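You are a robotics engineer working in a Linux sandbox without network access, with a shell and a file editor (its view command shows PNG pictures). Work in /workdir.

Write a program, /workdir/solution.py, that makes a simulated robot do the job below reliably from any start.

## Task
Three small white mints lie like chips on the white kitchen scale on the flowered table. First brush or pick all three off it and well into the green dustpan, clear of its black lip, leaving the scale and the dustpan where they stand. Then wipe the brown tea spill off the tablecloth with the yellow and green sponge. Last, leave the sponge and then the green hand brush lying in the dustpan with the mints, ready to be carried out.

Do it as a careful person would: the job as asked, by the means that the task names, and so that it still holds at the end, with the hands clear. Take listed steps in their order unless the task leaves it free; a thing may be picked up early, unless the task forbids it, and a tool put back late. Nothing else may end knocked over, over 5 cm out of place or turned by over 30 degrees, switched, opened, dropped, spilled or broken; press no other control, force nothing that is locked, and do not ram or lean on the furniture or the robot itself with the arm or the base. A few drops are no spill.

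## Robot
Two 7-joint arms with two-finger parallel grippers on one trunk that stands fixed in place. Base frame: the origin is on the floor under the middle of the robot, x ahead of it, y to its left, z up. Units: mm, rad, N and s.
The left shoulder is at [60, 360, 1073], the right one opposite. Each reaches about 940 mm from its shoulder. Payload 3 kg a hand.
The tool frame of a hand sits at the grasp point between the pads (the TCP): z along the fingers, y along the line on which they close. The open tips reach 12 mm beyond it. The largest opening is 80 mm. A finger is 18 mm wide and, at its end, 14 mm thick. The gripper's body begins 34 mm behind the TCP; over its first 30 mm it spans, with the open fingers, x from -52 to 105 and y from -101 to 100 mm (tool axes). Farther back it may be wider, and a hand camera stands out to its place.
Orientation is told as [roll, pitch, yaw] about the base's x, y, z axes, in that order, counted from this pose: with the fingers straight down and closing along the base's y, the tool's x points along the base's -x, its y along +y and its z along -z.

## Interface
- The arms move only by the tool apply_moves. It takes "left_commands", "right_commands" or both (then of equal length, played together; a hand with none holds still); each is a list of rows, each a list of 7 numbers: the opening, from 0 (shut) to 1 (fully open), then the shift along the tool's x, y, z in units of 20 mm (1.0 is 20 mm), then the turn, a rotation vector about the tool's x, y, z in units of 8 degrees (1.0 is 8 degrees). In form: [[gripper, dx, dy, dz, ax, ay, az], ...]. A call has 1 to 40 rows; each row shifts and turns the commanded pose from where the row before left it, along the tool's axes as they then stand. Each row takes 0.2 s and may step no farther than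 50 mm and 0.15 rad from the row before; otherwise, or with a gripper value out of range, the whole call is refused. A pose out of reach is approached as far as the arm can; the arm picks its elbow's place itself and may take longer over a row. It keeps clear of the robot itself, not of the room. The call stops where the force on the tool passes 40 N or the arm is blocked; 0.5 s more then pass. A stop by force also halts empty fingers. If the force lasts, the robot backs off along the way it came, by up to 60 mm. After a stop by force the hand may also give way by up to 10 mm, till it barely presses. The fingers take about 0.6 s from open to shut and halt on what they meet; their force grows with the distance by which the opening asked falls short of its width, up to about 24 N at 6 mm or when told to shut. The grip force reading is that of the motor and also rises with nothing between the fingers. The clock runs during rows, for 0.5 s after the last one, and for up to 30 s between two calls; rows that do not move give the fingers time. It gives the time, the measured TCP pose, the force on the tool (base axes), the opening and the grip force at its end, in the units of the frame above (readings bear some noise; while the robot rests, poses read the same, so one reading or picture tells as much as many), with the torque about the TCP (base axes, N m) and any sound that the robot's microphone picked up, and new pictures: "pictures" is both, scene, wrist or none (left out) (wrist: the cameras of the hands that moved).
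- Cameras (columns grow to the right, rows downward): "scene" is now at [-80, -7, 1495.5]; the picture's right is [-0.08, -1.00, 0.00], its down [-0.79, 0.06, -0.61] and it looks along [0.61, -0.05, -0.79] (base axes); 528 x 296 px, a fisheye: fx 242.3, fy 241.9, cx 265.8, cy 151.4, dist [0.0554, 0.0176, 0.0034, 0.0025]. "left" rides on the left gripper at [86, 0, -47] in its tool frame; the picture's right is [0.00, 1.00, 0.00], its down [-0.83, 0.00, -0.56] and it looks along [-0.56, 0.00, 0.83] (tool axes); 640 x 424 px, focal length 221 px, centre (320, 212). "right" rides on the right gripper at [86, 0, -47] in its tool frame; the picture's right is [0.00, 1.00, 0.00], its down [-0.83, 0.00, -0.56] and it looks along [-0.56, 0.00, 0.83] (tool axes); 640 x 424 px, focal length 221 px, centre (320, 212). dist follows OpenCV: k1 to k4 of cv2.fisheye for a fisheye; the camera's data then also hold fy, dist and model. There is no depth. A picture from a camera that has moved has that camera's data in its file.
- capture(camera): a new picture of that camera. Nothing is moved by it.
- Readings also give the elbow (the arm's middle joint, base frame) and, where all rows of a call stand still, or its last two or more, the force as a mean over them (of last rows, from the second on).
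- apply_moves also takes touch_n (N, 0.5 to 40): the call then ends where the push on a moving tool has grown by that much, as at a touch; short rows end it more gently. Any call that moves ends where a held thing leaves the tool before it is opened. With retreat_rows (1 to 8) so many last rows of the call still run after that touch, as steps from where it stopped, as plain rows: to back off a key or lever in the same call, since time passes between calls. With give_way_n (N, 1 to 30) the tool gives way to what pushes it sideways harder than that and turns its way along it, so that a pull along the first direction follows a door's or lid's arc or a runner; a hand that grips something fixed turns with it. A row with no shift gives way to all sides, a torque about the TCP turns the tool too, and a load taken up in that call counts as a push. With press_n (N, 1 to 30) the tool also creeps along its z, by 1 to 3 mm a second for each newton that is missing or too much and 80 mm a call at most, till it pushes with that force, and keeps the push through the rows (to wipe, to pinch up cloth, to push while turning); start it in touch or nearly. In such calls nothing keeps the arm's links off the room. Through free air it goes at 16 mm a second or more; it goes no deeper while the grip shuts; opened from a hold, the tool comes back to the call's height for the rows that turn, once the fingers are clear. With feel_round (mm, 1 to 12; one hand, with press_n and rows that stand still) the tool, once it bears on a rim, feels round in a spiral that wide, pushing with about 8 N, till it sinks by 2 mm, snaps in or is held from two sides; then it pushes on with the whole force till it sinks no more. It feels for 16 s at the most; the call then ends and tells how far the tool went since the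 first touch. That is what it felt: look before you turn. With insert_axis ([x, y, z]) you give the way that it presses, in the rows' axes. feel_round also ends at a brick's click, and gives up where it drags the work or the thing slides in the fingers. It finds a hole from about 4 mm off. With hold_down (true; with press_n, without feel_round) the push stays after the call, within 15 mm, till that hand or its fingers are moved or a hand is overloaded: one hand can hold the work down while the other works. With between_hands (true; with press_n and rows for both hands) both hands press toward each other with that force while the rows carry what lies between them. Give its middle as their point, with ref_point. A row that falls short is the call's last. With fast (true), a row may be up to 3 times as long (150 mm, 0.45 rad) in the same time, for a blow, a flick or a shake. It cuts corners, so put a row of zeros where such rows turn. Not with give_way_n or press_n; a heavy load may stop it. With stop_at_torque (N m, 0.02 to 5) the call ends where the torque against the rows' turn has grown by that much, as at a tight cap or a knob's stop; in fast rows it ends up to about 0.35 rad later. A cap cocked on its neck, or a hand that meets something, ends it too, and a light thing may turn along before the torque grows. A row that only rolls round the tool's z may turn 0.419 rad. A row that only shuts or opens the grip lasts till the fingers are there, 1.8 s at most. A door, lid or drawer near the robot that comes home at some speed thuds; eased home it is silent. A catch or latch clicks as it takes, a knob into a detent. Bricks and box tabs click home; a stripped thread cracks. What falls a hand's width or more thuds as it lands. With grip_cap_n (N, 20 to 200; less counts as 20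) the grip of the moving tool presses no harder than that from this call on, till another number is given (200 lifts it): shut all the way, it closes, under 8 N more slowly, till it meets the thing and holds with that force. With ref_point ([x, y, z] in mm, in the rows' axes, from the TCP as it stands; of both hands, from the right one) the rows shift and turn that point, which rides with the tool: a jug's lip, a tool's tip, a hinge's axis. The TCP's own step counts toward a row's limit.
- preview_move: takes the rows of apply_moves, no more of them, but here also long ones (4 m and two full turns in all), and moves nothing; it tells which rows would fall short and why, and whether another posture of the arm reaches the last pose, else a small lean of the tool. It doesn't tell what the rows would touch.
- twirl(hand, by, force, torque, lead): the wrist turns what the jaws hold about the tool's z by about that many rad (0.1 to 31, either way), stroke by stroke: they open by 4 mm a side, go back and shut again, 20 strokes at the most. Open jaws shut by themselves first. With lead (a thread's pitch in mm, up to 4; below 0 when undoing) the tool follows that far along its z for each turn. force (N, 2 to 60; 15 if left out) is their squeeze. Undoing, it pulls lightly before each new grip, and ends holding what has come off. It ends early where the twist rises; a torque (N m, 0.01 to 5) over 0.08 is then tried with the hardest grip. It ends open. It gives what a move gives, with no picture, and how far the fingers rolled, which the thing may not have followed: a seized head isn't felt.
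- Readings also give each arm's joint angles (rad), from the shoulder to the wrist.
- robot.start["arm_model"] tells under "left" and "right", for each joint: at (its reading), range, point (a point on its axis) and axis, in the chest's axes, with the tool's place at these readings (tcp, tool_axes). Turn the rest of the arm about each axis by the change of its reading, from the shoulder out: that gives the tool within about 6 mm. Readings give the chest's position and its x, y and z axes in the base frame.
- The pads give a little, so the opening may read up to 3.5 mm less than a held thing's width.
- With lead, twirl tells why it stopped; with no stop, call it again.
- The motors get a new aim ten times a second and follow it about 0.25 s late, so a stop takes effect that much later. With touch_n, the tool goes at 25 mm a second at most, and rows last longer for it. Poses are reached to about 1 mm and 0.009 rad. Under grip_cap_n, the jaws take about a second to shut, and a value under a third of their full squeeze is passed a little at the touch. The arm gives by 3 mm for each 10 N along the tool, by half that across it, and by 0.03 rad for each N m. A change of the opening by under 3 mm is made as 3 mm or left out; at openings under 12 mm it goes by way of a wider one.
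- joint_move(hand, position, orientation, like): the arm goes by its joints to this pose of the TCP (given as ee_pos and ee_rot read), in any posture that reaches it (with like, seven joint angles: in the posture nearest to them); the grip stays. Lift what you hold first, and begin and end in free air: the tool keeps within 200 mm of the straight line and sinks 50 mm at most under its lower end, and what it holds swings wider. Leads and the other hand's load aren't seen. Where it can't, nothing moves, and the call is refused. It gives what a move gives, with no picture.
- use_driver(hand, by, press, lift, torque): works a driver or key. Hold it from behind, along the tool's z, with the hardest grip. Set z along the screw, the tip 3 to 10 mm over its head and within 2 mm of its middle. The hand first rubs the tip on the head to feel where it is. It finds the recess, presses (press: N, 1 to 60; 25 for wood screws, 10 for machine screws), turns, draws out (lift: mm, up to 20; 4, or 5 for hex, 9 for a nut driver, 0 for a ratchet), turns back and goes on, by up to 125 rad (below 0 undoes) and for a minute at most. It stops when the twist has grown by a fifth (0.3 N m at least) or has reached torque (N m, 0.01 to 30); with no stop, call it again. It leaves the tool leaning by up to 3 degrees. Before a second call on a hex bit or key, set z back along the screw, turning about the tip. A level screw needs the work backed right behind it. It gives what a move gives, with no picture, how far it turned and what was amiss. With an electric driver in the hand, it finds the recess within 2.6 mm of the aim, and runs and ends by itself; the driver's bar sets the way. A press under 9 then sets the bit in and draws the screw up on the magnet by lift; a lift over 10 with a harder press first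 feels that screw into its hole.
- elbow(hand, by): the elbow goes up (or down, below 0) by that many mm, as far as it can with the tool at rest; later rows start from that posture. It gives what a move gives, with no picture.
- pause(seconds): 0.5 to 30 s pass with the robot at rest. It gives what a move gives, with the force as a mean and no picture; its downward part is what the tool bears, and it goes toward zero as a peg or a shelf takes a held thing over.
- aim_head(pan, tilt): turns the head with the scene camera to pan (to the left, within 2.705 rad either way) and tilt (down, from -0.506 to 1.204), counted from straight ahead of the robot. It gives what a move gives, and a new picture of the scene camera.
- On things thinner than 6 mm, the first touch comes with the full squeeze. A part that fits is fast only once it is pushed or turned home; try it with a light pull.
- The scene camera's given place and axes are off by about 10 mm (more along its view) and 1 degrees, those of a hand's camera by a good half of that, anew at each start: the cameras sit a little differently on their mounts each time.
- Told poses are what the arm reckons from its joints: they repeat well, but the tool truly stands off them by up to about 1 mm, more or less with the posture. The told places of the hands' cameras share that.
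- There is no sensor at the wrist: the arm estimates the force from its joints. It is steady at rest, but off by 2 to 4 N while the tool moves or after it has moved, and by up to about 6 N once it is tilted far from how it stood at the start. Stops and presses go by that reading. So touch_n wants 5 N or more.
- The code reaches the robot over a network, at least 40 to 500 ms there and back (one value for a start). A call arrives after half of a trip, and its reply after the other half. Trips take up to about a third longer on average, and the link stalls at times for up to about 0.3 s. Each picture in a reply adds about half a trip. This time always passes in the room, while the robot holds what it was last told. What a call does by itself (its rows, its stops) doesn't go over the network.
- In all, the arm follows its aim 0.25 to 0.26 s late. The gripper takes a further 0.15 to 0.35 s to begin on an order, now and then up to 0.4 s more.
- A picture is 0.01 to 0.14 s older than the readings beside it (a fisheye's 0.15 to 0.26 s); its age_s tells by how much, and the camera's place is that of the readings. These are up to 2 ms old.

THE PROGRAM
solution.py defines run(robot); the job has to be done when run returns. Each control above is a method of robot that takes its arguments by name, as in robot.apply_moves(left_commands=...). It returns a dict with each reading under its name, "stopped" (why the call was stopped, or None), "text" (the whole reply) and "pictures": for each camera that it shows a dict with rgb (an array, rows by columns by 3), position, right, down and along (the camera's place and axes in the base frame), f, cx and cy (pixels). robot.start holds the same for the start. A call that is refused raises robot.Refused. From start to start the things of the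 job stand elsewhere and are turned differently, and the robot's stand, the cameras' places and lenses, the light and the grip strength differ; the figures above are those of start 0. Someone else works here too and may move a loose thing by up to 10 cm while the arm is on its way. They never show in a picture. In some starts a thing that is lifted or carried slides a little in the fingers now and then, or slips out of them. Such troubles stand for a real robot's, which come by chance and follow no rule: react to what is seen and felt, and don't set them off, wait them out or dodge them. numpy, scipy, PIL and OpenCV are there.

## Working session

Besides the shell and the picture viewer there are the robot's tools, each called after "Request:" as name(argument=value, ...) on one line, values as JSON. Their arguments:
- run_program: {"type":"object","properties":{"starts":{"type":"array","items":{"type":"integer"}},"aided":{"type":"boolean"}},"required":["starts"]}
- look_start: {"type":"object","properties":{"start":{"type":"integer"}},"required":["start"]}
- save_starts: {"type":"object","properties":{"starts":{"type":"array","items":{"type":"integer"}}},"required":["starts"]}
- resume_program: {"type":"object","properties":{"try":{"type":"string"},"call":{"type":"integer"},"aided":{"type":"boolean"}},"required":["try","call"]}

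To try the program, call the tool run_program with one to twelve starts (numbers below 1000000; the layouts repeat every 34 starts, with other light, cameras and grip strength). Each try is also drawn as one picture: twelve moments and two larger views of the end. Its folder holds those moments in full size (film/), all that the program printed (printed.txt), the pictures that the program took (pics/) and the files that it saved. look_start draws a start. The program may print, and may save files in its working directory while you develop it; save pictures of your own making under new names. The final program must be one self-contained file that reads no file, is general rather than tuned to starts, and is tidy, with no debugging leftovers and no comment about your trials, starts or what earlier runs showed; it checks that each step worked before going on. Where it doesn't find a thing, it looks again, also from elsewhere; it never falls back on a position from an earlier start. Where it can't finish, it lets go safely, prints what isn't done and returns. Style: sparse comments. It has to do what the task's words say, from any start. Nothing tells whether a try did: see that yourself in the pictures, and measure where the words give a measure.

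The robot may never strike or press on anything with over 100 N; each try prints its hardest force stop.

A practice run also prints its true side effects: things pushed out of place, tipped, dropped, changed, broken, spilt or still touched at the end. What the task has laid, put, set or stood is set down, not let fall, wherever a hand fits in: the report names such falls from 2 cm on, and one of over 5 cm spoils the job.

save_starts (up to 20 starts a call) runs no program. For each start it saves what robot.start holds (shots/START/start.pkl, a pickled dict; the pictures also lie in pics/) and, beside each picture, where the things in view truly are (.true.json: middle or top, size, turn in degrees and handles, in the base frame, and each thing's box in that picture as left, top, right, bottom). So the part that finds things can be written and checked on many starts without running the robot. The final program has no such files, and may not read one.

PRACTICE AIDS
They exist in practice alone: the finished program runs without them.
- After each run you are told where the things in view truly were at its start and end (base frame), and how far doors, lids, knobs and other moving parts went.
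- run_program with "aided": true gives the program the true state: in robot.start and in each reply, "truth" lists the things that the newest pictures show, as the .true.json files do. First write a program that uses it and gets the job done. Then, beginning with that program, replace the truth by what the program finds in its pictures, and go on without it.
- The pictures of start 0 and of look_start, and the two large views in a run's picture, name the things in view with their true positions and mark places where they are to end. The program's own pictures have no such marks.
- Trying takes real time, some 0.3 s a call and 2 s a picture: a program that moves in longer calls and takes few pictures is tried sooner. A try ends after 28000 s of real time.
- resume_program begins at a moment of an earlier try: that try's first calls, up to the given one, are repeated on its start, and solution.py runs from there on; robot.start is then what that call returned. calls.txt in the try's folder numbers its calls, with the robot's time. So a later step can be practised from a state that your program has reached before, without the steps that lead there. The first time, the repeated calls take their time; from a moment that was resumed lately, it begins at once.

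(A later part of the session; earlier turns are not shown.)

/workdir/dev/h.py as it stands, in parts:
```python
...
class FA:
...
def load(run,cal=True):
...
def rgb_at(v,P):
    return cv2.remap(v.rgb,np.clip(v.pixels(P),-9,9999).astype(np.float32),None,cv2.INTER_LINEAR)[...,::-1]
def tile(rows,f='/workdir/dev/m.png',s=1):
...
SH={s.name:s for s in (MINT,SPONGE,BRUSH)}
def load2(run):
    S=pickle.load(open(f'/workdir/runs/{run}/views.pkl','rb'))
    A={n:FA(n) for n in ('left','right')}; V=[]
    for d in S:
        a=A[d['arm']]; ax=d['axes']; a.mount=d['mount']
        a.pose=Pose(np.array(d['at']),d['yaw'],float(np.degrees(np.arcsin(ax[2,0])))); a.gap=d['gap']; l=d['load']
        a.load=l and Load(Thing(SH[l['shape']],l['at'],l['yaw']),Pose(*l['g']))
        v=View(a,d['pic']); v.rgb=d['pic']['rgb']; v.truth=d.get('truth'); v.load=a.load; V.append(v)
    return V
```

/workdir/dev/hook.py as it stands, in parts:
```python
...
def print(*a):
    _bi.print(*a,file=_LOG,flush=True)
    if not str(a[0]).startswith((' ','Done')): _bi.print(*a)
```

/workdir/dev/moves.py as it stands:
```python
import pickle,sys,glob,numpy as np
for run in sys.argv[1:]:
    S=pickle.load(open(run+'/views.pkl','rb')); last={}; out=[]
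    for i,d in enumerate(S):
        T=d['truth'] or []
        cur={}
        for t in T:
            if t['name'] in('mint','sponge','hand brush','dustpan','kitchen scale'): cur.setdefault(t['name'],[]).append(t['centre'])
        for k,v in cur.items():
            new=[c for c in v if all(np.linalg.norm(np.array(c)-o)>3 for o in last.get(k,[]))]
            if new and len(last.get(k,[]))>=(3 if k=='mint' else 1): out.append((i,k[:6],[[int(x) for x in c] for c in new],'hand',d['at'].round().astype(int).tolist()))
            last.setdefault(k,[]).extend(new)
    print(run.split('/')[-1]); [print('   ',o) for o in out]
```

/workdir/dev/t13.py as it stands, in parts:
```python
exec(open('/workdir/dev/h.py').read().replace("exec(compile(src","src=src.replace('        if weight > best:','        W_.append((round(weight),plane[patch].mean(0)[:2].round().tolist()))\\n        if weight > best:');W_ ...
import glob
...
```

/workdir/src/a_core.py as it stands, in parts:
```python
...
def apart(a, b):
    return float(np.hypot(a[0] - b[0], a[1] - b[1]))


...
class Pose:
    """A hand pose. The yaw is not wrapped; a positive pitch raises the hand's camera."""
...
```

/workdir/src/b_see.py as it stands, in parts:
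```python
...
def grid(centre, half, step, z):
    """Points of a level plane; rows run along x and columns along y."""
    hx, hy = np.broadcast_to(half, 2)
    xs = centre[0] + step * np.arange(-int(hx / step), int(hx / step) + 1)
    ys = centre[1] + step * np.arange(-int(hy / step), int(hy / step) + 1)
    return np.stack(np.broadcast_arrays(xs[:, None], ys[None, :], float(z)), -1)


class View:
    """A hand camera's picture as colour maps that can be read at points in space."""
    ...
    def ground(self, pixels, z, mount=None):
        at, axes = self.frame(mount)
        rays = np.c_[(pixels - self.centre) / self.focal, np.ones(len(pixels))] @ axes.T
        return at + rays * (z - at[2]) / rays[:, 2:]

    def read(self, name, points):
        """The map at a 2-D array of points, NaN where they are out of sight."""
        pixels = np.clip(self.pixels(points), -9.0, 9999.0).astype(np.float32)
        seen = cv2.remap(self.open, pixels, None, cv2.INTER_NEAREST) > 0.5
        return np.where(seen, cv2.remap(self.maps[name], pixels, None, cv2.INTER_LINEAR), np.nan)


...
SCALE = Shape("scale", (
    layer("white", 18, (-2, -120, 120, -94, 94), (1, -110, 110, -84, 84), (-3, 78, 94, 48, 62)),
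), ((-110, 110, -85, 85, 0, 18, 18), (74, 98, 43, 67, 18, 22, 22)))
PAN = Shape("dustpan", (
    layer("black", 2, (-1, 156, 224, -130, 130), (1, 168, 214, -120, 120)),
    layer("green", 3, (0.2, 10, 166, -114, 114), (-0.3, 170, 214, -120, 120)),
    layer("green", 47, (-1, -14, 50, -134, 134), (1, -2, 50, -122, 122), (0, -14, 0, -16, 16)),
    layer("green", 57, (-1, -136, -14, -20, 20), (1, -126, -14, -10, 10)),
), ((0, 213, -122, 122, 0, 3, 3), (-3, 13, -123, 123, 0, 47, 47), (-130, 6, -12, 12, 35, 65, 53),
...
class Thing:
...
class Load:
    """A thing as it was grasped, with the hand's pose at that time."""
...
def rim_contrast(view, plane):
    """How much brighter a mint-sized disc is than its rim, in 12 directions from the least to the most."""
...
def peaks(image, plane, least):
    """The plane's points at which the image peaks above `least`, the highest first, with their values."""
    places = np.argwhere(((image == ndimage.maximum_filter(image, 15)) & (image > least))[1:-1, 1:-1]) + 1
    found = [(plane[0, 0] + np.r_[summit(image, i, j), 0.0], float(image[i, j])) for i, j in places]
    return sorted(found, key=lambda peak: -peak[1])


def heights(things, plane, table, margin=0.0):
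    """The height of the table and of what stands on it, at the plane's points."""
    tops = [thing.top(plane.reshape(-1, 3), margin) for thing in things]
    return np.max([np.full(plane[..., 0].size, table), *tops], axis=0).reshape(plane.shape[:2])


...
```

Request:
run_program(starts=[0,3,4,5,6,9,11,13], aided=true)

```text
start 0: the program ran to its end; ended at 941 s after 457 calls; force stops 0; side effects: mint was dropped, not set down; sponge was laid on the spill, not wiped over it; mint was let fall 7 cm into its place; picture: runs/013_start0/film.png
truly, at the start (base frame, mm): mint middle [644.0, -202.0, 771.0], turned 49.0 degrees; dustpan middle [600.0, 142.0, 782.0], turned 90.0 degrees; mint middle [654.0, -320.0, 771.0], turned -12.0 degrees; mint middle [530.0, -259.0, 771.0], turned -151.0 degrees; sponge middle [520.0, -80.0, 766.0]; hand brush middle [800.0, 10.0, 789.0], turned 90.0 degrees; kitchen scale middle [620.0, -260.0, 759.0], turned 90.0 degrees; kitchen scale tare button middle [706.0, -205.0, 769.0], slid to -0.0 (shut 0.0, open 2.0)
truly, at the end (base frame, mm): mint middle [560.0, 54.0, 753.0], turned 33.0 degrees; dustpan middle [600.0, 142.0, 782.0], turned 90.0 degrees; mint middle [530.0, -259.0, 771.0], turned -151.0 degrees; sponge middle [520.0, -80.0, 766.0]; hand brush middle [800.0, 10.0, 789.0], turned 90.0 degrees
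truly, parts that move: kitchen scale tare button slides from 0 (shut) to 2 (open) mm: -0 at the start, -0 to -0 on the way, -0 at the end
INJECT mint 0 8
Setback: the mint slipped out
INJECT mint 4 8
Setback: the mint slipped out
Setback: cannot find all three mints
Setback: cannot find all three mints
Setback: the left hand did not get down
Setback: the left hand did not get down
Setback: the mint is no longer there
Setback: the mint is no longer there
Setback: the mint is no longer there
Setback: the mint is no longer there
Setback: cannot find all three mints
Setback: cannot find all three mints
Stopped, as there were too many setbacks. Not done: putting the mints in the dustpan; wiping up the tea; leaving the sponge in the dustpan; leaving the brush in the dustpan.

start 3: the program ran to its end; ended at 441 s after 231 calls; force stops 0; side effects: none; picture: runs/013_start3/film.png
truly, at the start (base frame, mm): mint middle [627.0, -146.0, 771.0], turned 141.0 degrees; dustpan middle [550.0, 192.0, 782.0], turned 90.0 degrees; mint middle [477.0, -187.0, 771.0], turned -30.0 degrees; mint middle [623.0, -216.0, 771.0], turned -126.0 degrees; sponge middle [515.0, -39.0, 766.0]; hand brush middle [750.0, 59.0, 789.0], turned 90.0 degrees; kitchen scale middle [570.0, -210.0, 759.0], turned 90.0 degrees; kitchen scale tare button middle [656.0, -155.0, 769.0], slid to -0.0 (shut 0.0, open 2.0); single paper bucket middle [853.0, -192.0, 824.0], turned 100.0 degrees; paper bucket middle [748.0, -600.0, 840.0], turned 90.0 degrees; paper bucket middle [748.0, -600.0, 832.0], turned 30.0 degrees; plastic bag middle [784.0, -416.0, 760.0]; paper bucket middle [748.0, -600.0, 824.0], turned 105.0 degrees; packing sleeve middle [748.0, -600.0, 845.0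]
truly, at the end (base frame, mm): mint middle [477.0, 180.0, 756.0], turned -143.0 degrees; dustpan middle [550.0, 192.0, 782.0], turned 90.0 degrees; mint middle [460.0, 210.0, 757.0], turned 67.0 degrees; mint middle [471.0, 250.0, 757.0], turned 51.0 degrees; sponge middle [608.0, 270.0, 770.0]; hand brush middle [518.0, 223.0, 792.0], turned -14.0 degrees
truly, parts that move: kitchen scale tare button slides from 0 (shut) to 2 (open) mm: -0 at the start, -0 to -0 on the way, -0 at the end
INJECT mint 2 9
Setback: the mint slipped out
Setback: the mint is no longer there
INJECT mint 1 8
Setback: the mint slipped out

start 4: the program ran to its end; ended at 423 s after 207 calls; force stops 0; side effects: mint was let fall 5 cm into its place; picture: runs/013_start4/film.png
truly, at the start (base frame, mm): mint middle [556.0, -315.0, 771.0], turned -61.0 degrees; dustpan middle [600.0, 142.0, 782.0], turned 90.0 degrees; mint middle [659.0, -314.0, 771.0], turned 175.0 degrees; mint middle [561.0, -221.0, 771.0], turned 136.0 degrees; sponge middle [488.0, -100.0, 766.0]; hand brush middle [780.0, 111.0, 789.0], turned 94.0 degrees; kitchen scale middle [620.0, -260.0, 759.0], turned 90.0 degrees; kitchen scale tare button middle [706.0, -205.0, 769.0], slid to -0.0 (shut 0.0, open 2.0)
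truly, at the end (base frame, mm): mint middle [509.0, 163.0, 757.0], turned -89.0 degrees; dustpan middle [600.0, 142.0, 782.0], turned 90.0 degrees; mint middle [516.0, 194.0, 757.0], turned -179.0 degrees; mint middle [535.0, 125.0, 756.0], turned 172.0 degrees; sponge middle [657.0, 222.0, 770.0]; hand brush middle [567.0, 174.0, 792.0], turned -14.0 degrees
truly, parts that move: kitchen scale tare button slides from 0 (shut) to 2 (open) mm: -0 at the start, -0 to -0 on the way, -0 at the end
INJECT mint 2 10
Setback: the mint slipped out
INJECT mint 2 6
Setback: the mint slipped out

start 5: the program ran to its end; ended at 784 s after 331 calls; force stops 0; side effects: sponge was laid on the spill, not wiped over it; mint was let fall 3 cm into its place; picture: runs/013_start5/film.png
truly, at the start (base frame, mm): mint middle [439.0, -146.0, 771.0], turned -56.0 degrees; dustpan middle [500.0, 192.0, 782.0], turned 90.0 degrees; mint middle [569.0, -243.0, 771.0], turned 2.0 degrees; mint middle [523.0, -246.0, 771.0], turned -166.0 degrees; sponge middle [455.0, -52.0, 766.0]; hand brush middle [678.0, 130.0, 789.0], turned -87.0 degrees; kitchen scale tare button middle [606.0, -155.0, 769.0], slid to -0.0 (shut 0.0, open 2.0); kitchen scale middle [520.0, -210.0, 759.0], turned 90.0 degrees; single paper bucket middle [803.0, -191.0, 824.0], turned 101.0 degrees; plastic bag middle [734.0, -415.0, 760.0]; paper bucket middle [698.0, -600.0, 840.0], turned 90.0 degrees; paper bucket middle [698.0, -600.0, 832.0], turned 30.0 degrees; paper bucket middle [698.0, -600.0, 824.0], turned 105.0 degrees; packing sleeve middle [698.0, -600.0, 845.0]; marker pen middle [750.0, 240.0, 759.0], turned 102.0 degrees; tied handle middle [722.0, 465.0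, 836.0]
truly, at the end (base frame, mm): dustpan middle [500.0, 192.0, 782.0], turned 90.0 degrees; mint middle [569.0, -243.0, 771.0], turned 2.0 degrees; mint middle [523.0, -246.0, 771.0], turned -166.0 degrees; sponge middle [455.0, -52.0, 766.0]; hand brush middle [678.0, 130.0, 789.0], turned -87.0 degrees; paper bucket middle [698.0, -600.0, 840.0], turned 90.0 degrees; paper bucket middle [698.0, -600.0, 832.0], turned 30.0 degrees; paper bucket middle [698.0, -600.0, 824.0], turned 105.0 degrees; packing sleeve middle [698.0, -600.0, 845.0]
truly, parts that move: kitchen scale tare button slides from 0 (shut) to 2 (open) mm: -0 at the start, -0 to -0 on the way, -0 at the end
INJECT mint 0 12
Setback: the mint slipped out
Setback: the mint is no longer there
Setback: the mint is no longer there
Setback: the mint is no longer there
Setback: the mint is no longer there
Setback: the mint is no longer there
Setback: the mint is no longer there
Setback: the mint is no longer there
Setback: the mint is no longer there
Setback: the mint is no longer there
Setback: the mint is no longer there
Setback: the mint is no longer there
Stopped, as there were too many setbacks. Not done: putting the mints in the dustpan; wiping up the tea; leaving the sponge in the dustpan; leaving the brush in the dustpan.

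start 6: the program ran to its end; ended at 186 s after 86 calls; force stops 0; side effects: mint was dropped, not set down; sponge was laid on the spill, not wiped over it; mint was let fall 5 cm into its place; picture: runs/013_start6/film.png
truly, at the start (base frame, mm): mint middle [485.0, -336.0, 771.0], turned -83.0 degrees; dustpan middle [550.0, 142.0, 782.0], turned 90.0 degrees; mint middle [625.0, -182.0, 771.0], turned -56.0 degrees; mint middle [489.0, -241.0, 771.0], turned -119.0 degrees; sponge middle [458.0, -106.0, 766.0]; hand brush middle [727.0, 54.0, 789.0], turned 84.0 degrees; kitchen scale middle [570.0, -260.0, 759.0], turned 90.0 degrees; kitchen scale tare button middle [656.0, -205.0, 769.0], slid to -0.0 (shut 0.0, open 2.0); paper bucket middle [748.0, -650.0, 840.0], turned 90.0 degrees; paper bucket middle [748.0, -650.0, 832.0], turned 30.0 degrees; paper bucket middle [748.0, -650.0, 824.0], turned 105.0 degrees
truly, at the end (base frame, mm): mint middle [485.0, -336.0, 771.0], turned -83.0 degrees; dustpan middle [550.0, 142.0, 782.0], turned 90.0 degrees; mint middle [557.0, -35.0, 753.0], turned -53.0 degrees; mint middle [489.0, -241.0, 771.0], turned -119.0 degrees; sponge middle [458.0, -106.0, 766.0]; hand brush middle [727.0, 54.0, 789.0], turned 84.0 degrees
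truly, parts that move: kitchen scale tare button slides from 0 (shut) to 2 (open) mm: -0 at the start, -0 to -0 on the way, -0 at the end
INJECT mint 3 8
Setback: the mint slipped out
INJECT mint 0 9
Setback: the mint slipped out
Stopped, as a mint lies where the hands cannot get at it. Not done: putting the mints in the dustpan; wiping up the tea; leaving the sponge in the dustpan; leaving the brush in the dustpan.

start 9: the program ran to its end; ended at 336 s after 160 calls; force stops 0; side effects: sponge was laid on the spill, not wiped over it; mint was let fall 4 cm into its place; picture: runs/013_start9/film.png
truly, at the start (base frame, mm): mint middle [606.0, -193.0, 771.0], turned 121.0 degrees; dustpan middle [600.0, 142.0, 782.0], turned 90.0 degrees; mint middle [678.0, -237.0, 771.0], turned 122.0 degrees; mint middle [539.0, -245.0, 771.0], turned -158.0 degrees; sponge middle [521.0, -106.0, 766.0]; hand brush middle [800.0, 10.0, 789.0], turned 90.0 degrees; kitchen scale middle [620.0, -260.0, 759.0], turned 90.0 degrees
truly, at the end (base frame, mm): dustpan middle [600.0, 142.0, 782.0], turned 90.0 degrees; mint middle [539.0, -245.0, 771.0], turned -158.0 degrees; sponge middle [521.0, -106.0, 766.0]; hand brush middle [800.0, 10.0, 789.0], turned 90.0 degrees
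truly, parts that move: kitchen scale tare button slides from 0 (shut) to 2 (open) mm: -0 at the start, -0 to -0 on the way, -0 at the end
INJECT mint 3 7
Setback: the mint slipped out
Setback: the mint is no longer there
Setback: the mint is no longer there
Setback: the mint is no longer there
Setback: the mint is no longer there
Setback: the mint is no longer there
Setback: the mint is no longer there
Setback: the mint is no longer there
Setback: the mint is no longer there
Setback: the mint is no longer there
Setback: the mint is no longer there
Setback: the mint is no longer there
Stopped, as there were too many setbacks. Not done: putting the mints in the dustpan; wiping up the tea; leaving the sponge in the dustpan; leaving the brush in the dustpan.

start 11: the program ran to its end; ended at 537 s after 261 calls; force stops 0; side effects: none; picture: runs/013_start11/film.png
truly, at the start (base frame, mm): mint middle [537.0, -103.0, 771.0], turned 87.0 degrees; dustpan middle [600.0, 242.0, 782.0], turned 90.0 degrees; mint middle [621.0, -217.0, 771.0], turned 173.0 degrees; mint middle [616.0, -154.0, 771.0], turned 28.0 degrees; sponge middle [543.0, 4.0, 766.0]; hand brush middle [800.0, 110.0, 789.0], turned 90.0 degrees; kitchen scale middle [620.0, -160.0, 759.0], turned 90.0 degrees; kitchen scale tare button middle [706.0, -105.0, 769.0], slid to -0.0 (shut 0.0, open 2.0)
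truly, at the end (base frame, mm): mint middle [510.0, 262.0, 757.0], turned -178.0 degrees; dustpan middle [600.0, 242.0, 782.0], turned 90.0 degrees; mint middle [521.0, 286.0, 757.0], turned 174.0 degrees; mint middle [520.0, 216.0, 756.0], turned 3.0 degrees; sponge middle [658.0, 321.0, 770.0]; hand brush middle [570.0, 273.0, 792.0], turned -14.0 degrees
truly, parts that move: kitchen scale tare button slides from 0 (shut) to 2 (open) mm: -0 at the start, -0 to -0 on the way, -0 at the end
Setback: the mint is no longer there
INJECT mint 1 7
Setback: the mint slipped out
INJECT mint 2 6
Setback: the mint slipped out

start 13: the program ran to its end; ended at 504 s after 238 calls; force stops 0; side effects: sponge was laid on the spill, not wiped over it; mint was let fall 4 cm into its place; mint was let fall 4 cm into its place; picture: runs/013_start13/film.png
truly, at the start (base frame, mm): mint middle [530.0, -201.0, 771.0], turned -131.0 degrees; dustpan middle [550.0, 192.0, 782.0], turned 90.0 degrees; mint middle [543.0, -286.0, 771.0], turned -69.0 degrees; mint middle [545.0, -136.0, 771.0], turned 50.0 degrees; sponge middle [532.0, -51.0, 766.0]; hand brush middle [733.0, 121.0, 789.0], turned -86.0 degrees; kitchen scale middle [570.0, -210.0, 759.0], turned 90.0 degrees; kitchen scale tare button middle [656.0, -155.0, 769.0], slid to -0.0 (shut 0.0, open 2.0); marker pen middle [800.0, 240.0, 759.0], turned 102.0 degrees; single paper bucket middle [853.0, -191.0, 824.0], turned 101.0 degrees; tied handle middle [772.0, 465.0, 836.0]; plastic bag middle [784.0, -415.0, 760.0]; finished bucket middle [770.0, 465.0, 825.0], turned 160.0 degrees; long loose string middle [926.0, 156.0, 766.0]; paper bucket middle [748.0, -600.0, 840.0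], turned 90.0 degrees; paper bucket middle [748.0, -600.0, 832.0], turned 30.0 degrees
truly, at the end (base frame, mm): mint middle [490.0, 98.0, 753.0], turned -104.0 degrees; dustpan middle [550.0, 192.0, 782.0], turned 90.0 degrees; mint middle [543.0, -286.0, 771.0], turned -69.0 degrees; mint middle [504.0, 62.0, 753.0], turned 67.0 degrees; sponge middle [532.0, -51.0, 766.0]; hand brush middle [733.0, 121.0, 789.0], turned -86.0 degrees
truly, parts that move: kitchen scale tare button slides from 0 (shut) to 2 (open) mm: -0 at the start, -0 to -0 on the way, -0 at the end
INJECT mint 0 9
Setback: the mint slipped out
Setback: the mint is no longer there
Setback: the left hand did not get down
Setback: the left hand did not get down
Setback: the left hand did not get down
Setback: the left hand did not get down
INJECT mint 9 13
Setback: the mint slipped out
Stopped, as a mint lies where the hands cannot get at it. Not done: putting the mints in the dustpan; wiping up the tea; leaving the sponge in the dustpan; leaving the brush in the dustpan.
```

```bash
cd /workdir && for s in 0 5 9 13 6; do echo "== $s"; python dev/moves.py runs/013_start$s | tail -n +2 | cut -c1-120; grep -E "find_mints|Setback|INJECT|choose|STOP|look [0-9]" runs/013_start$s/log.txt | sed -E 's/^  look ([0-9]+).*/L\1/; s/ \[[0-9.]+s\]//; s/ \* //' | tr '\n' '|' | sed 's/|find/\nfind/g' | sed -n '2,9p' | cut -c1-420; done
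```

```text
== 0
    (12, 'mint', [[613, -90, 753]], 'hand', [676, -130, 920])
    (16, 'mint', [[560, 54, 753]], 'hand', [596, 106, 920])
find_mints [([531.7, -258.1, 767.8], 0.187), ([645.0, -201.4, 767.8], 0.168), ([654.5, -318.4, 767.8], 0.158)]|choose right ('(645 -201 779.1) yaw 60 pitch 0', 'room 17.9 slack 164')|choose right ('(527 139 768.3) yaw 92 pitch 0', 'room 5.5 slack 116')|L11|choose right ('(527 139 768.3) yaw 92 pitch 0', 'room 5.5 slack 116')|INJECT mint 0 8|Setback: the mint slipped out|L12|L13|L14
find_mints [([614.6, -89.3, 749.8], 0.2)]|choose right ('(615 -89 761.1) yaw 143 pitch 0', 'room 11.5 slack 92')|choose right ('(527 139 768.3) yaw 92 pitch 0', 'room 5.5 slack 116')|L15|   100.9 r 11 rows {'touch_n': 6.0} -> (615 -89 762.7) yaw 143 pitch 0 gap 36.1 gf 0.1 F [-1.7, 1.4, 1.1] STOP stopped in row 10 (right hand): the force on the tool changed by as much as was asked; the|choose right ('(527 139 768.3) 
find_mints []|L19|L20|L21
find_mints [([654.9, -318.9, 767.8], 0.159), ([531.9, -258.1, 767.8], 0.158)]|L22|L23|L24
find_mints []|L25|L26|L27
find_mints []|L28|L29|L30
find_mints []|L31|L32|L33
find_mints []|L34|L35|L36
== 5
    (12, 'mint', [[417, -126, 753]], 'hand', [492, -22, 920])
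find_mints [([523.4, -245.8, 768.3], 0.178), ([569.2, -242.4, 768.3], 0.169), ([439.3, -146.6, 768.3], 0.145)]|choose right ('(439 -147 779.6) yaw 74 pitch 0', 'room 32.5 slack 164')|choose right ('(408 211 768.8) yaw 168 pitch 0', 'room 5.5 slack 100')|L11|choose right ('(408 211 768.8) yaw 168 pitch 0', 'room 5.5 slack 100')|INJECT mint 0 12|Setback: the mint slipped out|L12|L13|L14
find_mints []|L15|L16|L17
find_mints [([523.5, -245.9, 768.3], 0.169), ([569.8, -242.8, 768.3], 0.166)]|L18|L19|L20
find_mints [([536.7, 362.7, 753.3], 0.079), ([501.2, 362.7, 753.3], 0.079)]|choose right None|choose right None|choose left ('(537 363 764.6) yaw -45 pitch 0', 'room 51.7 slack 164')|choose left ('(408 211 768.8) yaw -12 pitch 0', 'room 5.5 slack 108')|L21|Setback: the mint is no longer there|L22|L23|L24
find_mints []|L25|L26|L27
find_mints [([568.8, -243.2, 768.3], 0.181), ([523.0, -246.5, 768.3], 0.169)]|L28|L29|L30
find_mints [([502.2, 362.8, 753.3], 0.079)]|choose right None|choose right None|choose left ('(502 363 764.6) yaw -45 pitch 0', 'room 46.8 slack 164')|choose left ('(408 211 768.8) yaw -12 pitch 0', 'room 5.5 slack 108')|L31|Setback: the mint is no longer there|L32|L33|L34
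find_mints []|L35|L36|L37
== 9
    (12, 'mint', [[582, -92, 753]], 'hand', [638, -74, 919])
find_mints [([539.2, -244.9, 767.6], 0.178), ([606.1, -193.0, 767.6], 0.162), ([677.9, -236.9, 767.6], 0.12)]|choose right ('(606 -193 778.9) yaw 62 pitch 0', 'room 31.3 slack 164')|choose right ('(526 139 768.1) yaw 92 pitch 0', 'room 5.5 slack 117')|L11|choose right ('(526 139 768.1) yaw 92 pitch 0', 'room 5.5 slack 117')|INJECT mint 3 7|Setback: the mint slipped out|L12|L13|L14
find_mints [([582.4, -91.7, 749.6], 0.2)]|choose right ('(582 -92 760.9) yaw 24 pitch 0', 'room 3.3 slack 116')|choose right ('(526 139 768.1) yaw 92 pitch 0', 'room 5.5 slack 117')|L15|Setback: the mint is no longer there|L16|L17|L18
find_mints [([582.1, -92.0, 749.6], 0.2)]|choose right ('(582 -92 760.9) yaw 24 pitch 0', 'room 3.0 slack 116')|choose right ('(526 139 768.1) yaw 92 pitch 0', 'room 5.5 slack 117')|L19|Setback: the mint is no longer there|L20|L21|L22
find_mints [([582.2, -91.5, 749.6], 0.2), ([689.6, -56.7, 749.6], 0.08)]|choose right ('(582 -91 760.9) yaw 24 pitch 0', 'room 3.2 slack 116')|choose right ('(526 139 768.1) yaw 92 pitch 0', 'room 5.5 slack 117')|L23|Setback: the mint is no longer there|L24|L25|L26
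find_mints [([582.4, -92.1, 749.6], 0.2)]|choose right ('(582 -92 760.9) yaw 24 pitch 0', 'room 3.1 slack 116')|choose right ('(526 139 768.1) yaw 92 pitch 0', 'room 5.5 slack 117')|L27|Setback: the mint is no longer there|L28|L29|L30
find_mints [([581.7, -92.2, 749.6], 0.2)]|choose right ('(582 -92 760.9) yaw 24 pitch 0', 'room 2.5 slack 116')|choose right ('(526 139 768.1) yaw 92 pitch 0', 'room 5.5 slack 117')|L31|Setback: the mint is no longer there|L32|L33|L34
find_mints [([582.8, -91.7, 749.6], 0.2)]|choose right ('(583 -92 760.9) yaw 24 pitch 0', 'room 3.6 slack 116')|choose right ('(526 139 768.1) yaw 92 pitch 0', 'room 5.5 slack 117')|L35|Setback: the mint is no longer there|L36|L37|L38
find_mints [([581.9, -92.0, 749.6], 0.2)]|choose right ('(582 -92 760.9) yaw 24 pitch 0', 'room 2.7 slack 116')|choose right ('(526 139 768.1) yaw 92 pitch 0', 'room 5.5 slack 117')|L39|Setback: the mint is no longer there|L40|L41|L42
== 13
    (12, 'mint', [[504, 62, 753]], 'hand', [554, 131, 920])
    (84, 'mint', [[490, 98, 753]], 'hand', [522, 160, 920])
find_mints [([541.5, -285.6, 768.2], 0.192), ([529.3, -200.3, 768.2], 0.184), ([544.7, -135.3, 768.2], 0.173)]|choose right ('(545 -135 779.5) yaw 70 pitch 0', 'room 18.6 slack 164')|choose right ('(479 183 768.7) yaw 97 pitch 0', 'room 4.8 slack 114')|L11|choose right ('(479 183 768.7) yaw 97 pitch 0', 'room 4.8 slack 114')|INJECT mint 0 9|Setback: the mint slipped out|L12|L13|L14
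find_mints []|L15|L16|L17
find_mints [([529.8, -200.3, 768.2], 0.2), ([541.8, -285.8, 768.2], 0.191)]|L18|L19|L20
find_mints [([589.1, 362.1, 753.2], 0.086), ([554.2, 362.3, 753.2], 0.085)]|choose right None|choose right None|choose left ('(589 362 764.5) yaw -45 pitch 0', 'room 53.2 slack 164')|choose left ('(479 183 768.7) yaw -84 pitch 0', 'room 5.2 slack 148')|L21|Setback: the mint is no longer there|L22|L23|L24
find_mints []|L25|L26|L27
find_mints [([541.9, -285.6, 768.2], 0.2), ([529.7, -200.6, 768.2], 0.174)]|L28|L29|L30
find_mints []|L31|L32|L33
find_mints []|L34|L35|L36
== 6
    (12, 'mint', [[594, -114, 753]], 'hand', [510, -75, 920])
    (16, 'mint', [[557, -35, 753]], 'hand', [487, 56, 920])
find_mints [([484.9, -336.5, 768.1], 0.197), ([488.6, -241.5, 768.1], 0.192), ([625.0, -181.4, 768.1], 0.187)]|choose right ('(625 -181 779.4) yaw 119 pitch 0', 'room 12.4 slack 108')|choose right ('(476 132 768.6) yaw 95 pitch 0', 'room 5.2 slack 154')|L11|choose right ('(476 132 768.6) yaw 95 pitch 0', 'room 5.2 slack 154')|INJECT mint 3 8|Setback: the mint slipped out|L12|L13|L14
find_mints [([595.0, -115.2, 750.1], 0.188)]|choose right ('(595 -115 761.4) yaw 70 pitch 0', 'room 13.3 slack 164')|choose right ('(476 132 768.6) yaw 95 pitch 0', 'room 5.2 slack 154')|L15|   105.8 r 11 rows {'touch_n': 6.0} -> (595 -115 762.3) yaw 70 pitch -0 gap 36.5 gf 0.0 F [-0.1, -0.7, 2.1] STOP stopped in row 10 (right hand): the force on the tool changed by as much as was asked; the|choose right ('(476 132 7
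find_mints []|L19|L20|L21
find_mints [([485.0, -337.0, 768.1], 0.189), ([488.8, -241.5, 768.1], 0.181)]|L22|L23|L24
find_mints []|L25|L26|L27
find_mints [([556.8, -35.4, 750.1], 0.19)]|choose right None|choose right None|choose left None|choose left None|
```

```bash
cd /workdir && cat > dev/t16.py <<'E'
import sys,glob; sys.path.insert(0,'dev')
from h import *
rows=[]
for run,at,idx in [('013_start0',(560,54),(16,17,18,22,23,24)),('013_start5',(417,-126),(12,13,14,15,16,17)),('013_start13',(504,62),(12,13,14,18,19,20)),('013_start6',(557,-35),(16,17,18,22,23,24)),('013_start9',(582,-92),(12,13,14,15,19,23))]:
    V=load2(run); P=grid(at,40,0.4,756.)
    rows.append([rgb_at(V[i],P) for i in idx])
tile(rows)
E
python dev/t16.py
```

```text
bash:  3972 Killed                     python dev/t16.py
```

View /workdir/dev/m.png

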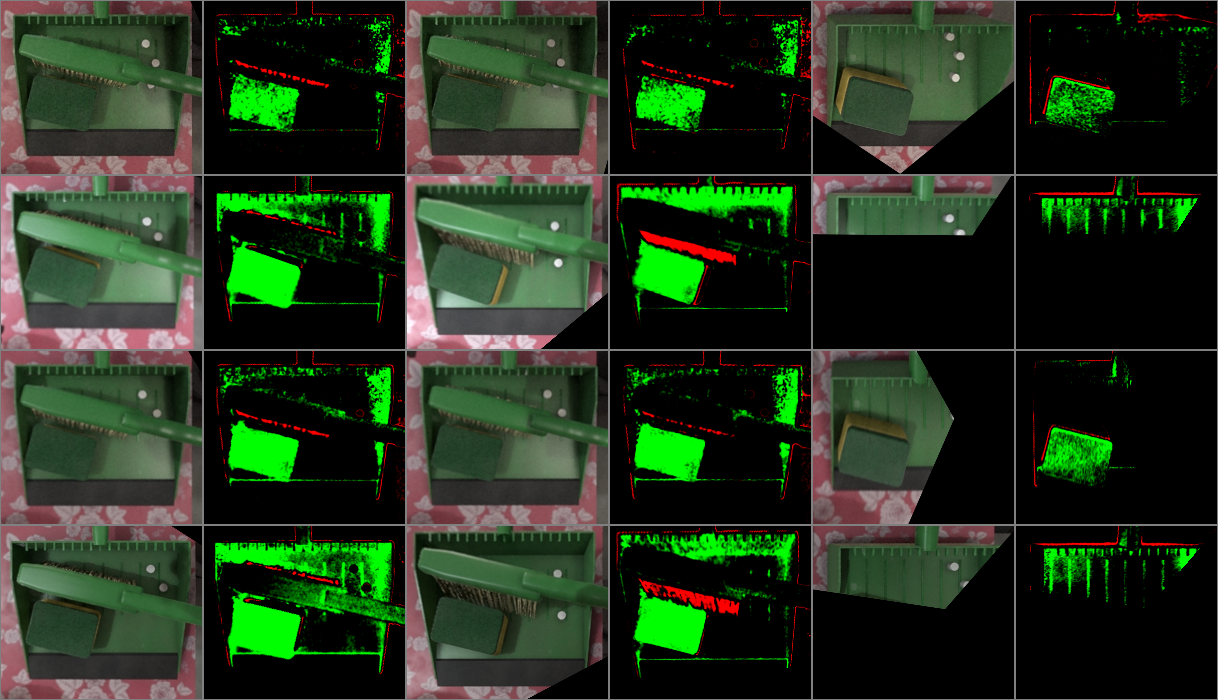

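```bash
cd /workdir && python - <<'E'
s=open('dev/h.py').read()
s=s[:s.index('def load2')]+'''class load2:
    def __init__(s,run):
        s.S=pickle.load(open(f'/workdir/runs/{run}/views.pkl','rb')); s.A={n:FA(n) for n in ('left','right')}
        for d in s.S: s.A[d['arm']].mount=d['mount']
    def __len__(s): return len(s.S)
    def __getitem__(s,i):
        if isinstance(i,slice): return [s[k] for k in range(len(s.S))[i]]
        d=s.S[i]; a=s.A[d['arm']]; ax=d['axes']
        a.pose=Pose(np.array(d['at']),d['yaw'],float(np.degrees(np.arcsin(ax[2,0])))); a.gap=d['gap']; l=d['load']
        a.load=l and Load(Thing(SH[l['shape']],l['at'],l['yaw']),Pose(*l['g']))
        v=View(a,d['pic']); v.rgb=d['pic']['rgb']; v.truth=d.get('truth'); v.load=a.load
        return v
'''
open('dev/h.py','w').write(s)
E
python dev/t16.py; free -m
```

```text
               total        used        free      shared  buff/cache   available
Mem:            3984         370        3151          13         683        3614
Swap:              0           0           0
```

View /workdir/dev/m.png

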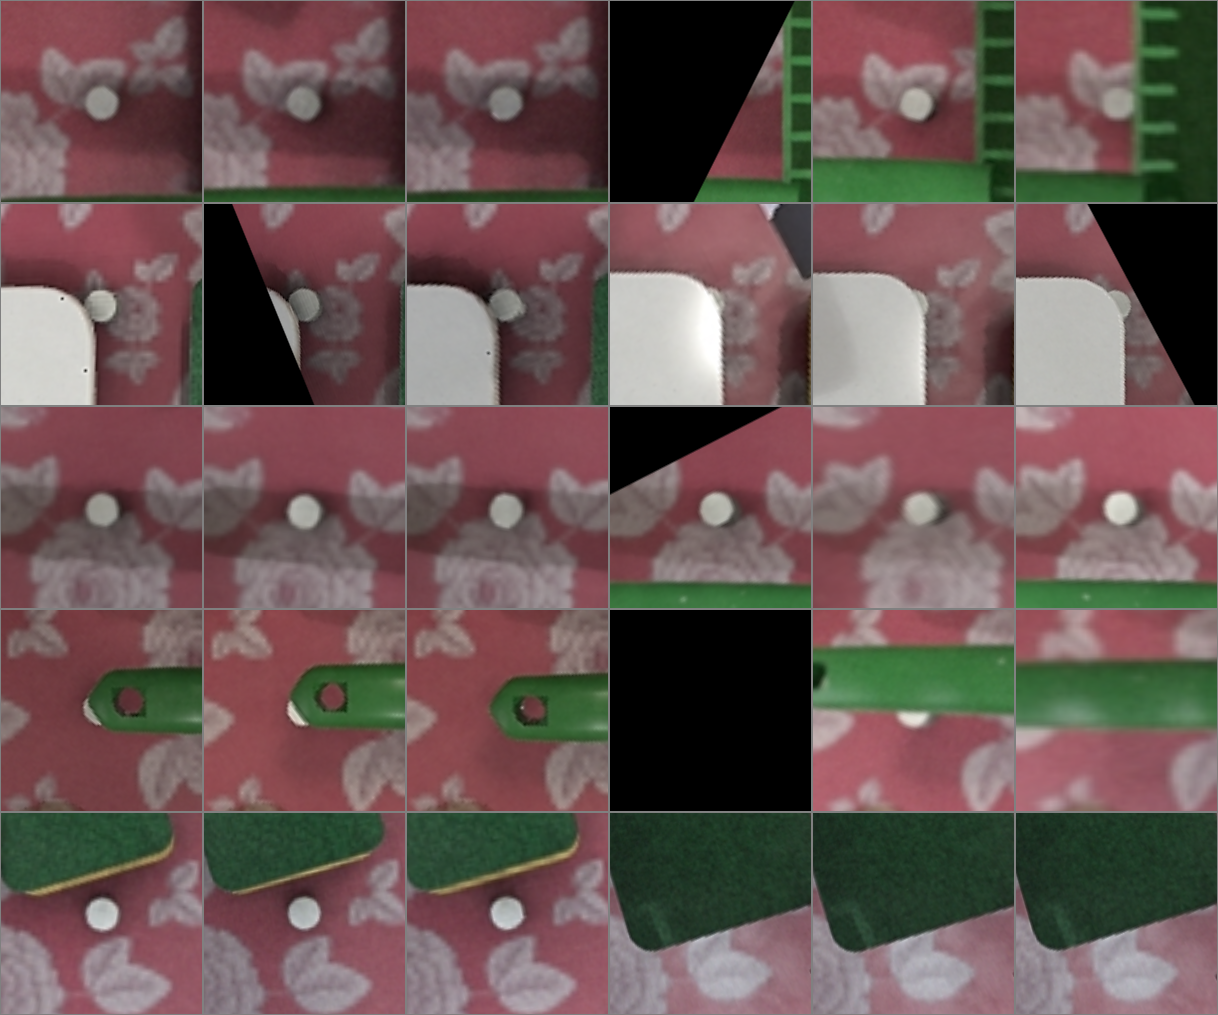

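```bash
cd /workdir && cat > dev/t17.py <<'E'
import sys,glob; sys.path.insert(0,'dev')
from h import *
TP=[];FP=[]
for run in sorted(glob.glob('runs/013*')):
    run=run.split('/')[1]; V=load2(run); T={t['name']:t for v in V[:8] for t in v.truth}
    c=T['dustpan']['centre']; 
    th=[Thing(PAN,np.array([c[0],c[1]-42,750.]),90.),Thing(SCALE,np.array([*T['kitchen scale']['centre'][:2],750.]),0.)]
    n=0
    for i in range(11,min(len(V),60)):
        v=V[i]
        if v.load or abs(v.hand.at[2]-920)>5: continue
        M=[t['centre'] for t in v.truth if t['name']=='mint']
        ctr=v.ground(np.array([[320,150.]]),750.)[0]; P=grid(ctr,135,1.,756.)
        s=rim_contrast(v,P)[:4].mean(0)*(heights(th,P,750.)<751)
        red=cv2.blur(np.nan_to_num(v.read('red',P)),(7,7)); li=cv2.blur(np.nan_to_num(v.read('light',P)),(7,7)); bl=cv2.blur(np.nan_to_num(v.read('blue',P)),(7,7))
        cloth=(v.maps['pink']*v.open>.5)&(v.maps['red']>.5); cr=np.median(v.maps['red'][cloth])
        R=np.nan_to_num(v.read('light',P)+v.read('red',P),nan=-9)   # red channel
        for at,sc in peaks(s,P,0.07):
            a,b=np.rint(at-P[0,0])[:2].astype(int)
            yy,xx=np.ogrid[:P.shape[0],:P.shape[1]]; d=np.hypot(yy-a,xx-b); ring=(d>9)&(d<18)&(R>-9)
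            rel=li[a,b]-np.percentile(R[ring],70)
            rec=(sc,red[a,b],bl[a,b],li[a,b],rel,cr)
            if red[a,b]<-0.15: continue
            (TP if any(apart(at,m)<4 for m in M) else FP).append(rec+(at[0]-c[0],at[1]-c[1]))
TP=np.array(TP);FP=np.array(FP); np.save('dev/tp.npy',TP); np.save('dev/fp.npy',FP)
np.set_printoptions(precision=2,suppress=True)
print(len(TP),len(FP)); print('score red blue light rel clothred')
print(np.percentile(TP[:,:6],[0,5,50,95,100],axis=0)); print(np.percentile(FP[:,:6],[0,0.1,1,50,99,99.9,100],axis=0))
for r,l in((0.1,-0.1),(0.1,0.0),(0.08,0.0),(0.12,0.0),(0.1,0.05)):
    print(r,l,((TP[:,1]<r)&(TP[:,4]>l)).mean(),((FP[:,1]<r)&(FP[:,4]>l)).sum())
print(FP[(FP[:,1]<0.1)&(FP[:,4]>0)][:20])
E
python dev/t17.py
```

```text
889 2757
score red blue light rel clothred
[[ 0.09 -0.03 -0.08  0.45  0.11  0.53]
 [ 0.2  -0.03 -0.06  0.54  0.22  0.53]
 [ 0.2  -0.02 -0.01  0.95  0.36  0.56]
 [ 0.2   0.03  0.    1.1   0.4   0.62]
 [ 0.2   0.05  0.01  1.15  0.45  0.64]]
[[ 0.07 -0.15 -0.73 -0.64 -0.8   0.53]
 [ 0.07 -0.13 -0.67 -0.51 -0.74  0.53]
 [ 0.07 -0.06 -0.39 -0.19 -0.44  0.53]
 [ 0.09  0.15  0.02  0.51 -0.13  0.58]
 [ 0.19  0.42  0.09  0.95  0.24  0.65]
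 [ 0.2   0.46  0.12  1.24  0.51  0.67]
 [ 0.2   0.49  0.12  1.27  0.92  0.67]]
0.1 -0.1 1.0 306
0.1 0.0 1.0 98
0.08 0.0 1.0 64
0.12 0.0 1.0 109
0.1 0.05 1.0 67
[[   0.07    0.04   -0.11    0.28    0.08    0.65  -46.09  -64.1 ]
 [   0.12    0.07   -0.      0.71    0.01    0.61  137.11  -49.35]
 [   0.1    -0.03   -0.16    0.37    0.08    0.61  137.06  -14.88]
 [   0.09    0.09    0.      0.66    0.01    0.61  136.93  -49.38]
 [   0.07   -0.07   -0.15    0.49    0.01    0.64  133.22   -9.18]
 [   0.11    0.09    0.03    0.58    0.07    0.62  139.61  -43.63]
 [   0.1    -0.12   -0.2     0.12    0.1     0.58  139.54  -16.44]
 [   0.18    0.06    0.02    0.57    0.06    0.59  136.61  -51.62]
 [   0.19   -0.01   -0.05    1.05    0.15    0.59   -8.72 -487.35]
 [   0.14   -0.07   -0.12    0.37    0.11    0.61   26.84  -67.39]
 [   0.1    -0.09   -0.17    0.34    0.05    0.61  -47.63  -66.25]
 [   0.07   -0.04   -0.14    0.41    0.02    0.61  -60.23  -66.3 ]
 [   0.1    -0.01   -0.09    0.26    0.08    0.61  -47.47  -64.76]
 [   0.09   -0.01   -0.01    1.06    0.27    0.59  251.46   61.06]
 [   0.09   -0.01   -0.01    1.02    0.27    0.57  268.59  -15.18]
 [   0.08   -0.02   -0.02    1.07    0.25    0.57  253.16   57.9 ]
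 [   0.2     0.1     0.02    0.45    0.01    0.57  157.42  -26.4 ]
 [   0.2     0.1     0.02    0.45    0.01    0.57  157.11  -26.4 ]
 [   0.08   -0.02   -0.02    0.94    0.31    0.57  265.86  -12.43]
 [   0.07   -0.02   -0.01    0.98    0.23    0.57  251.41   59.82]]
```

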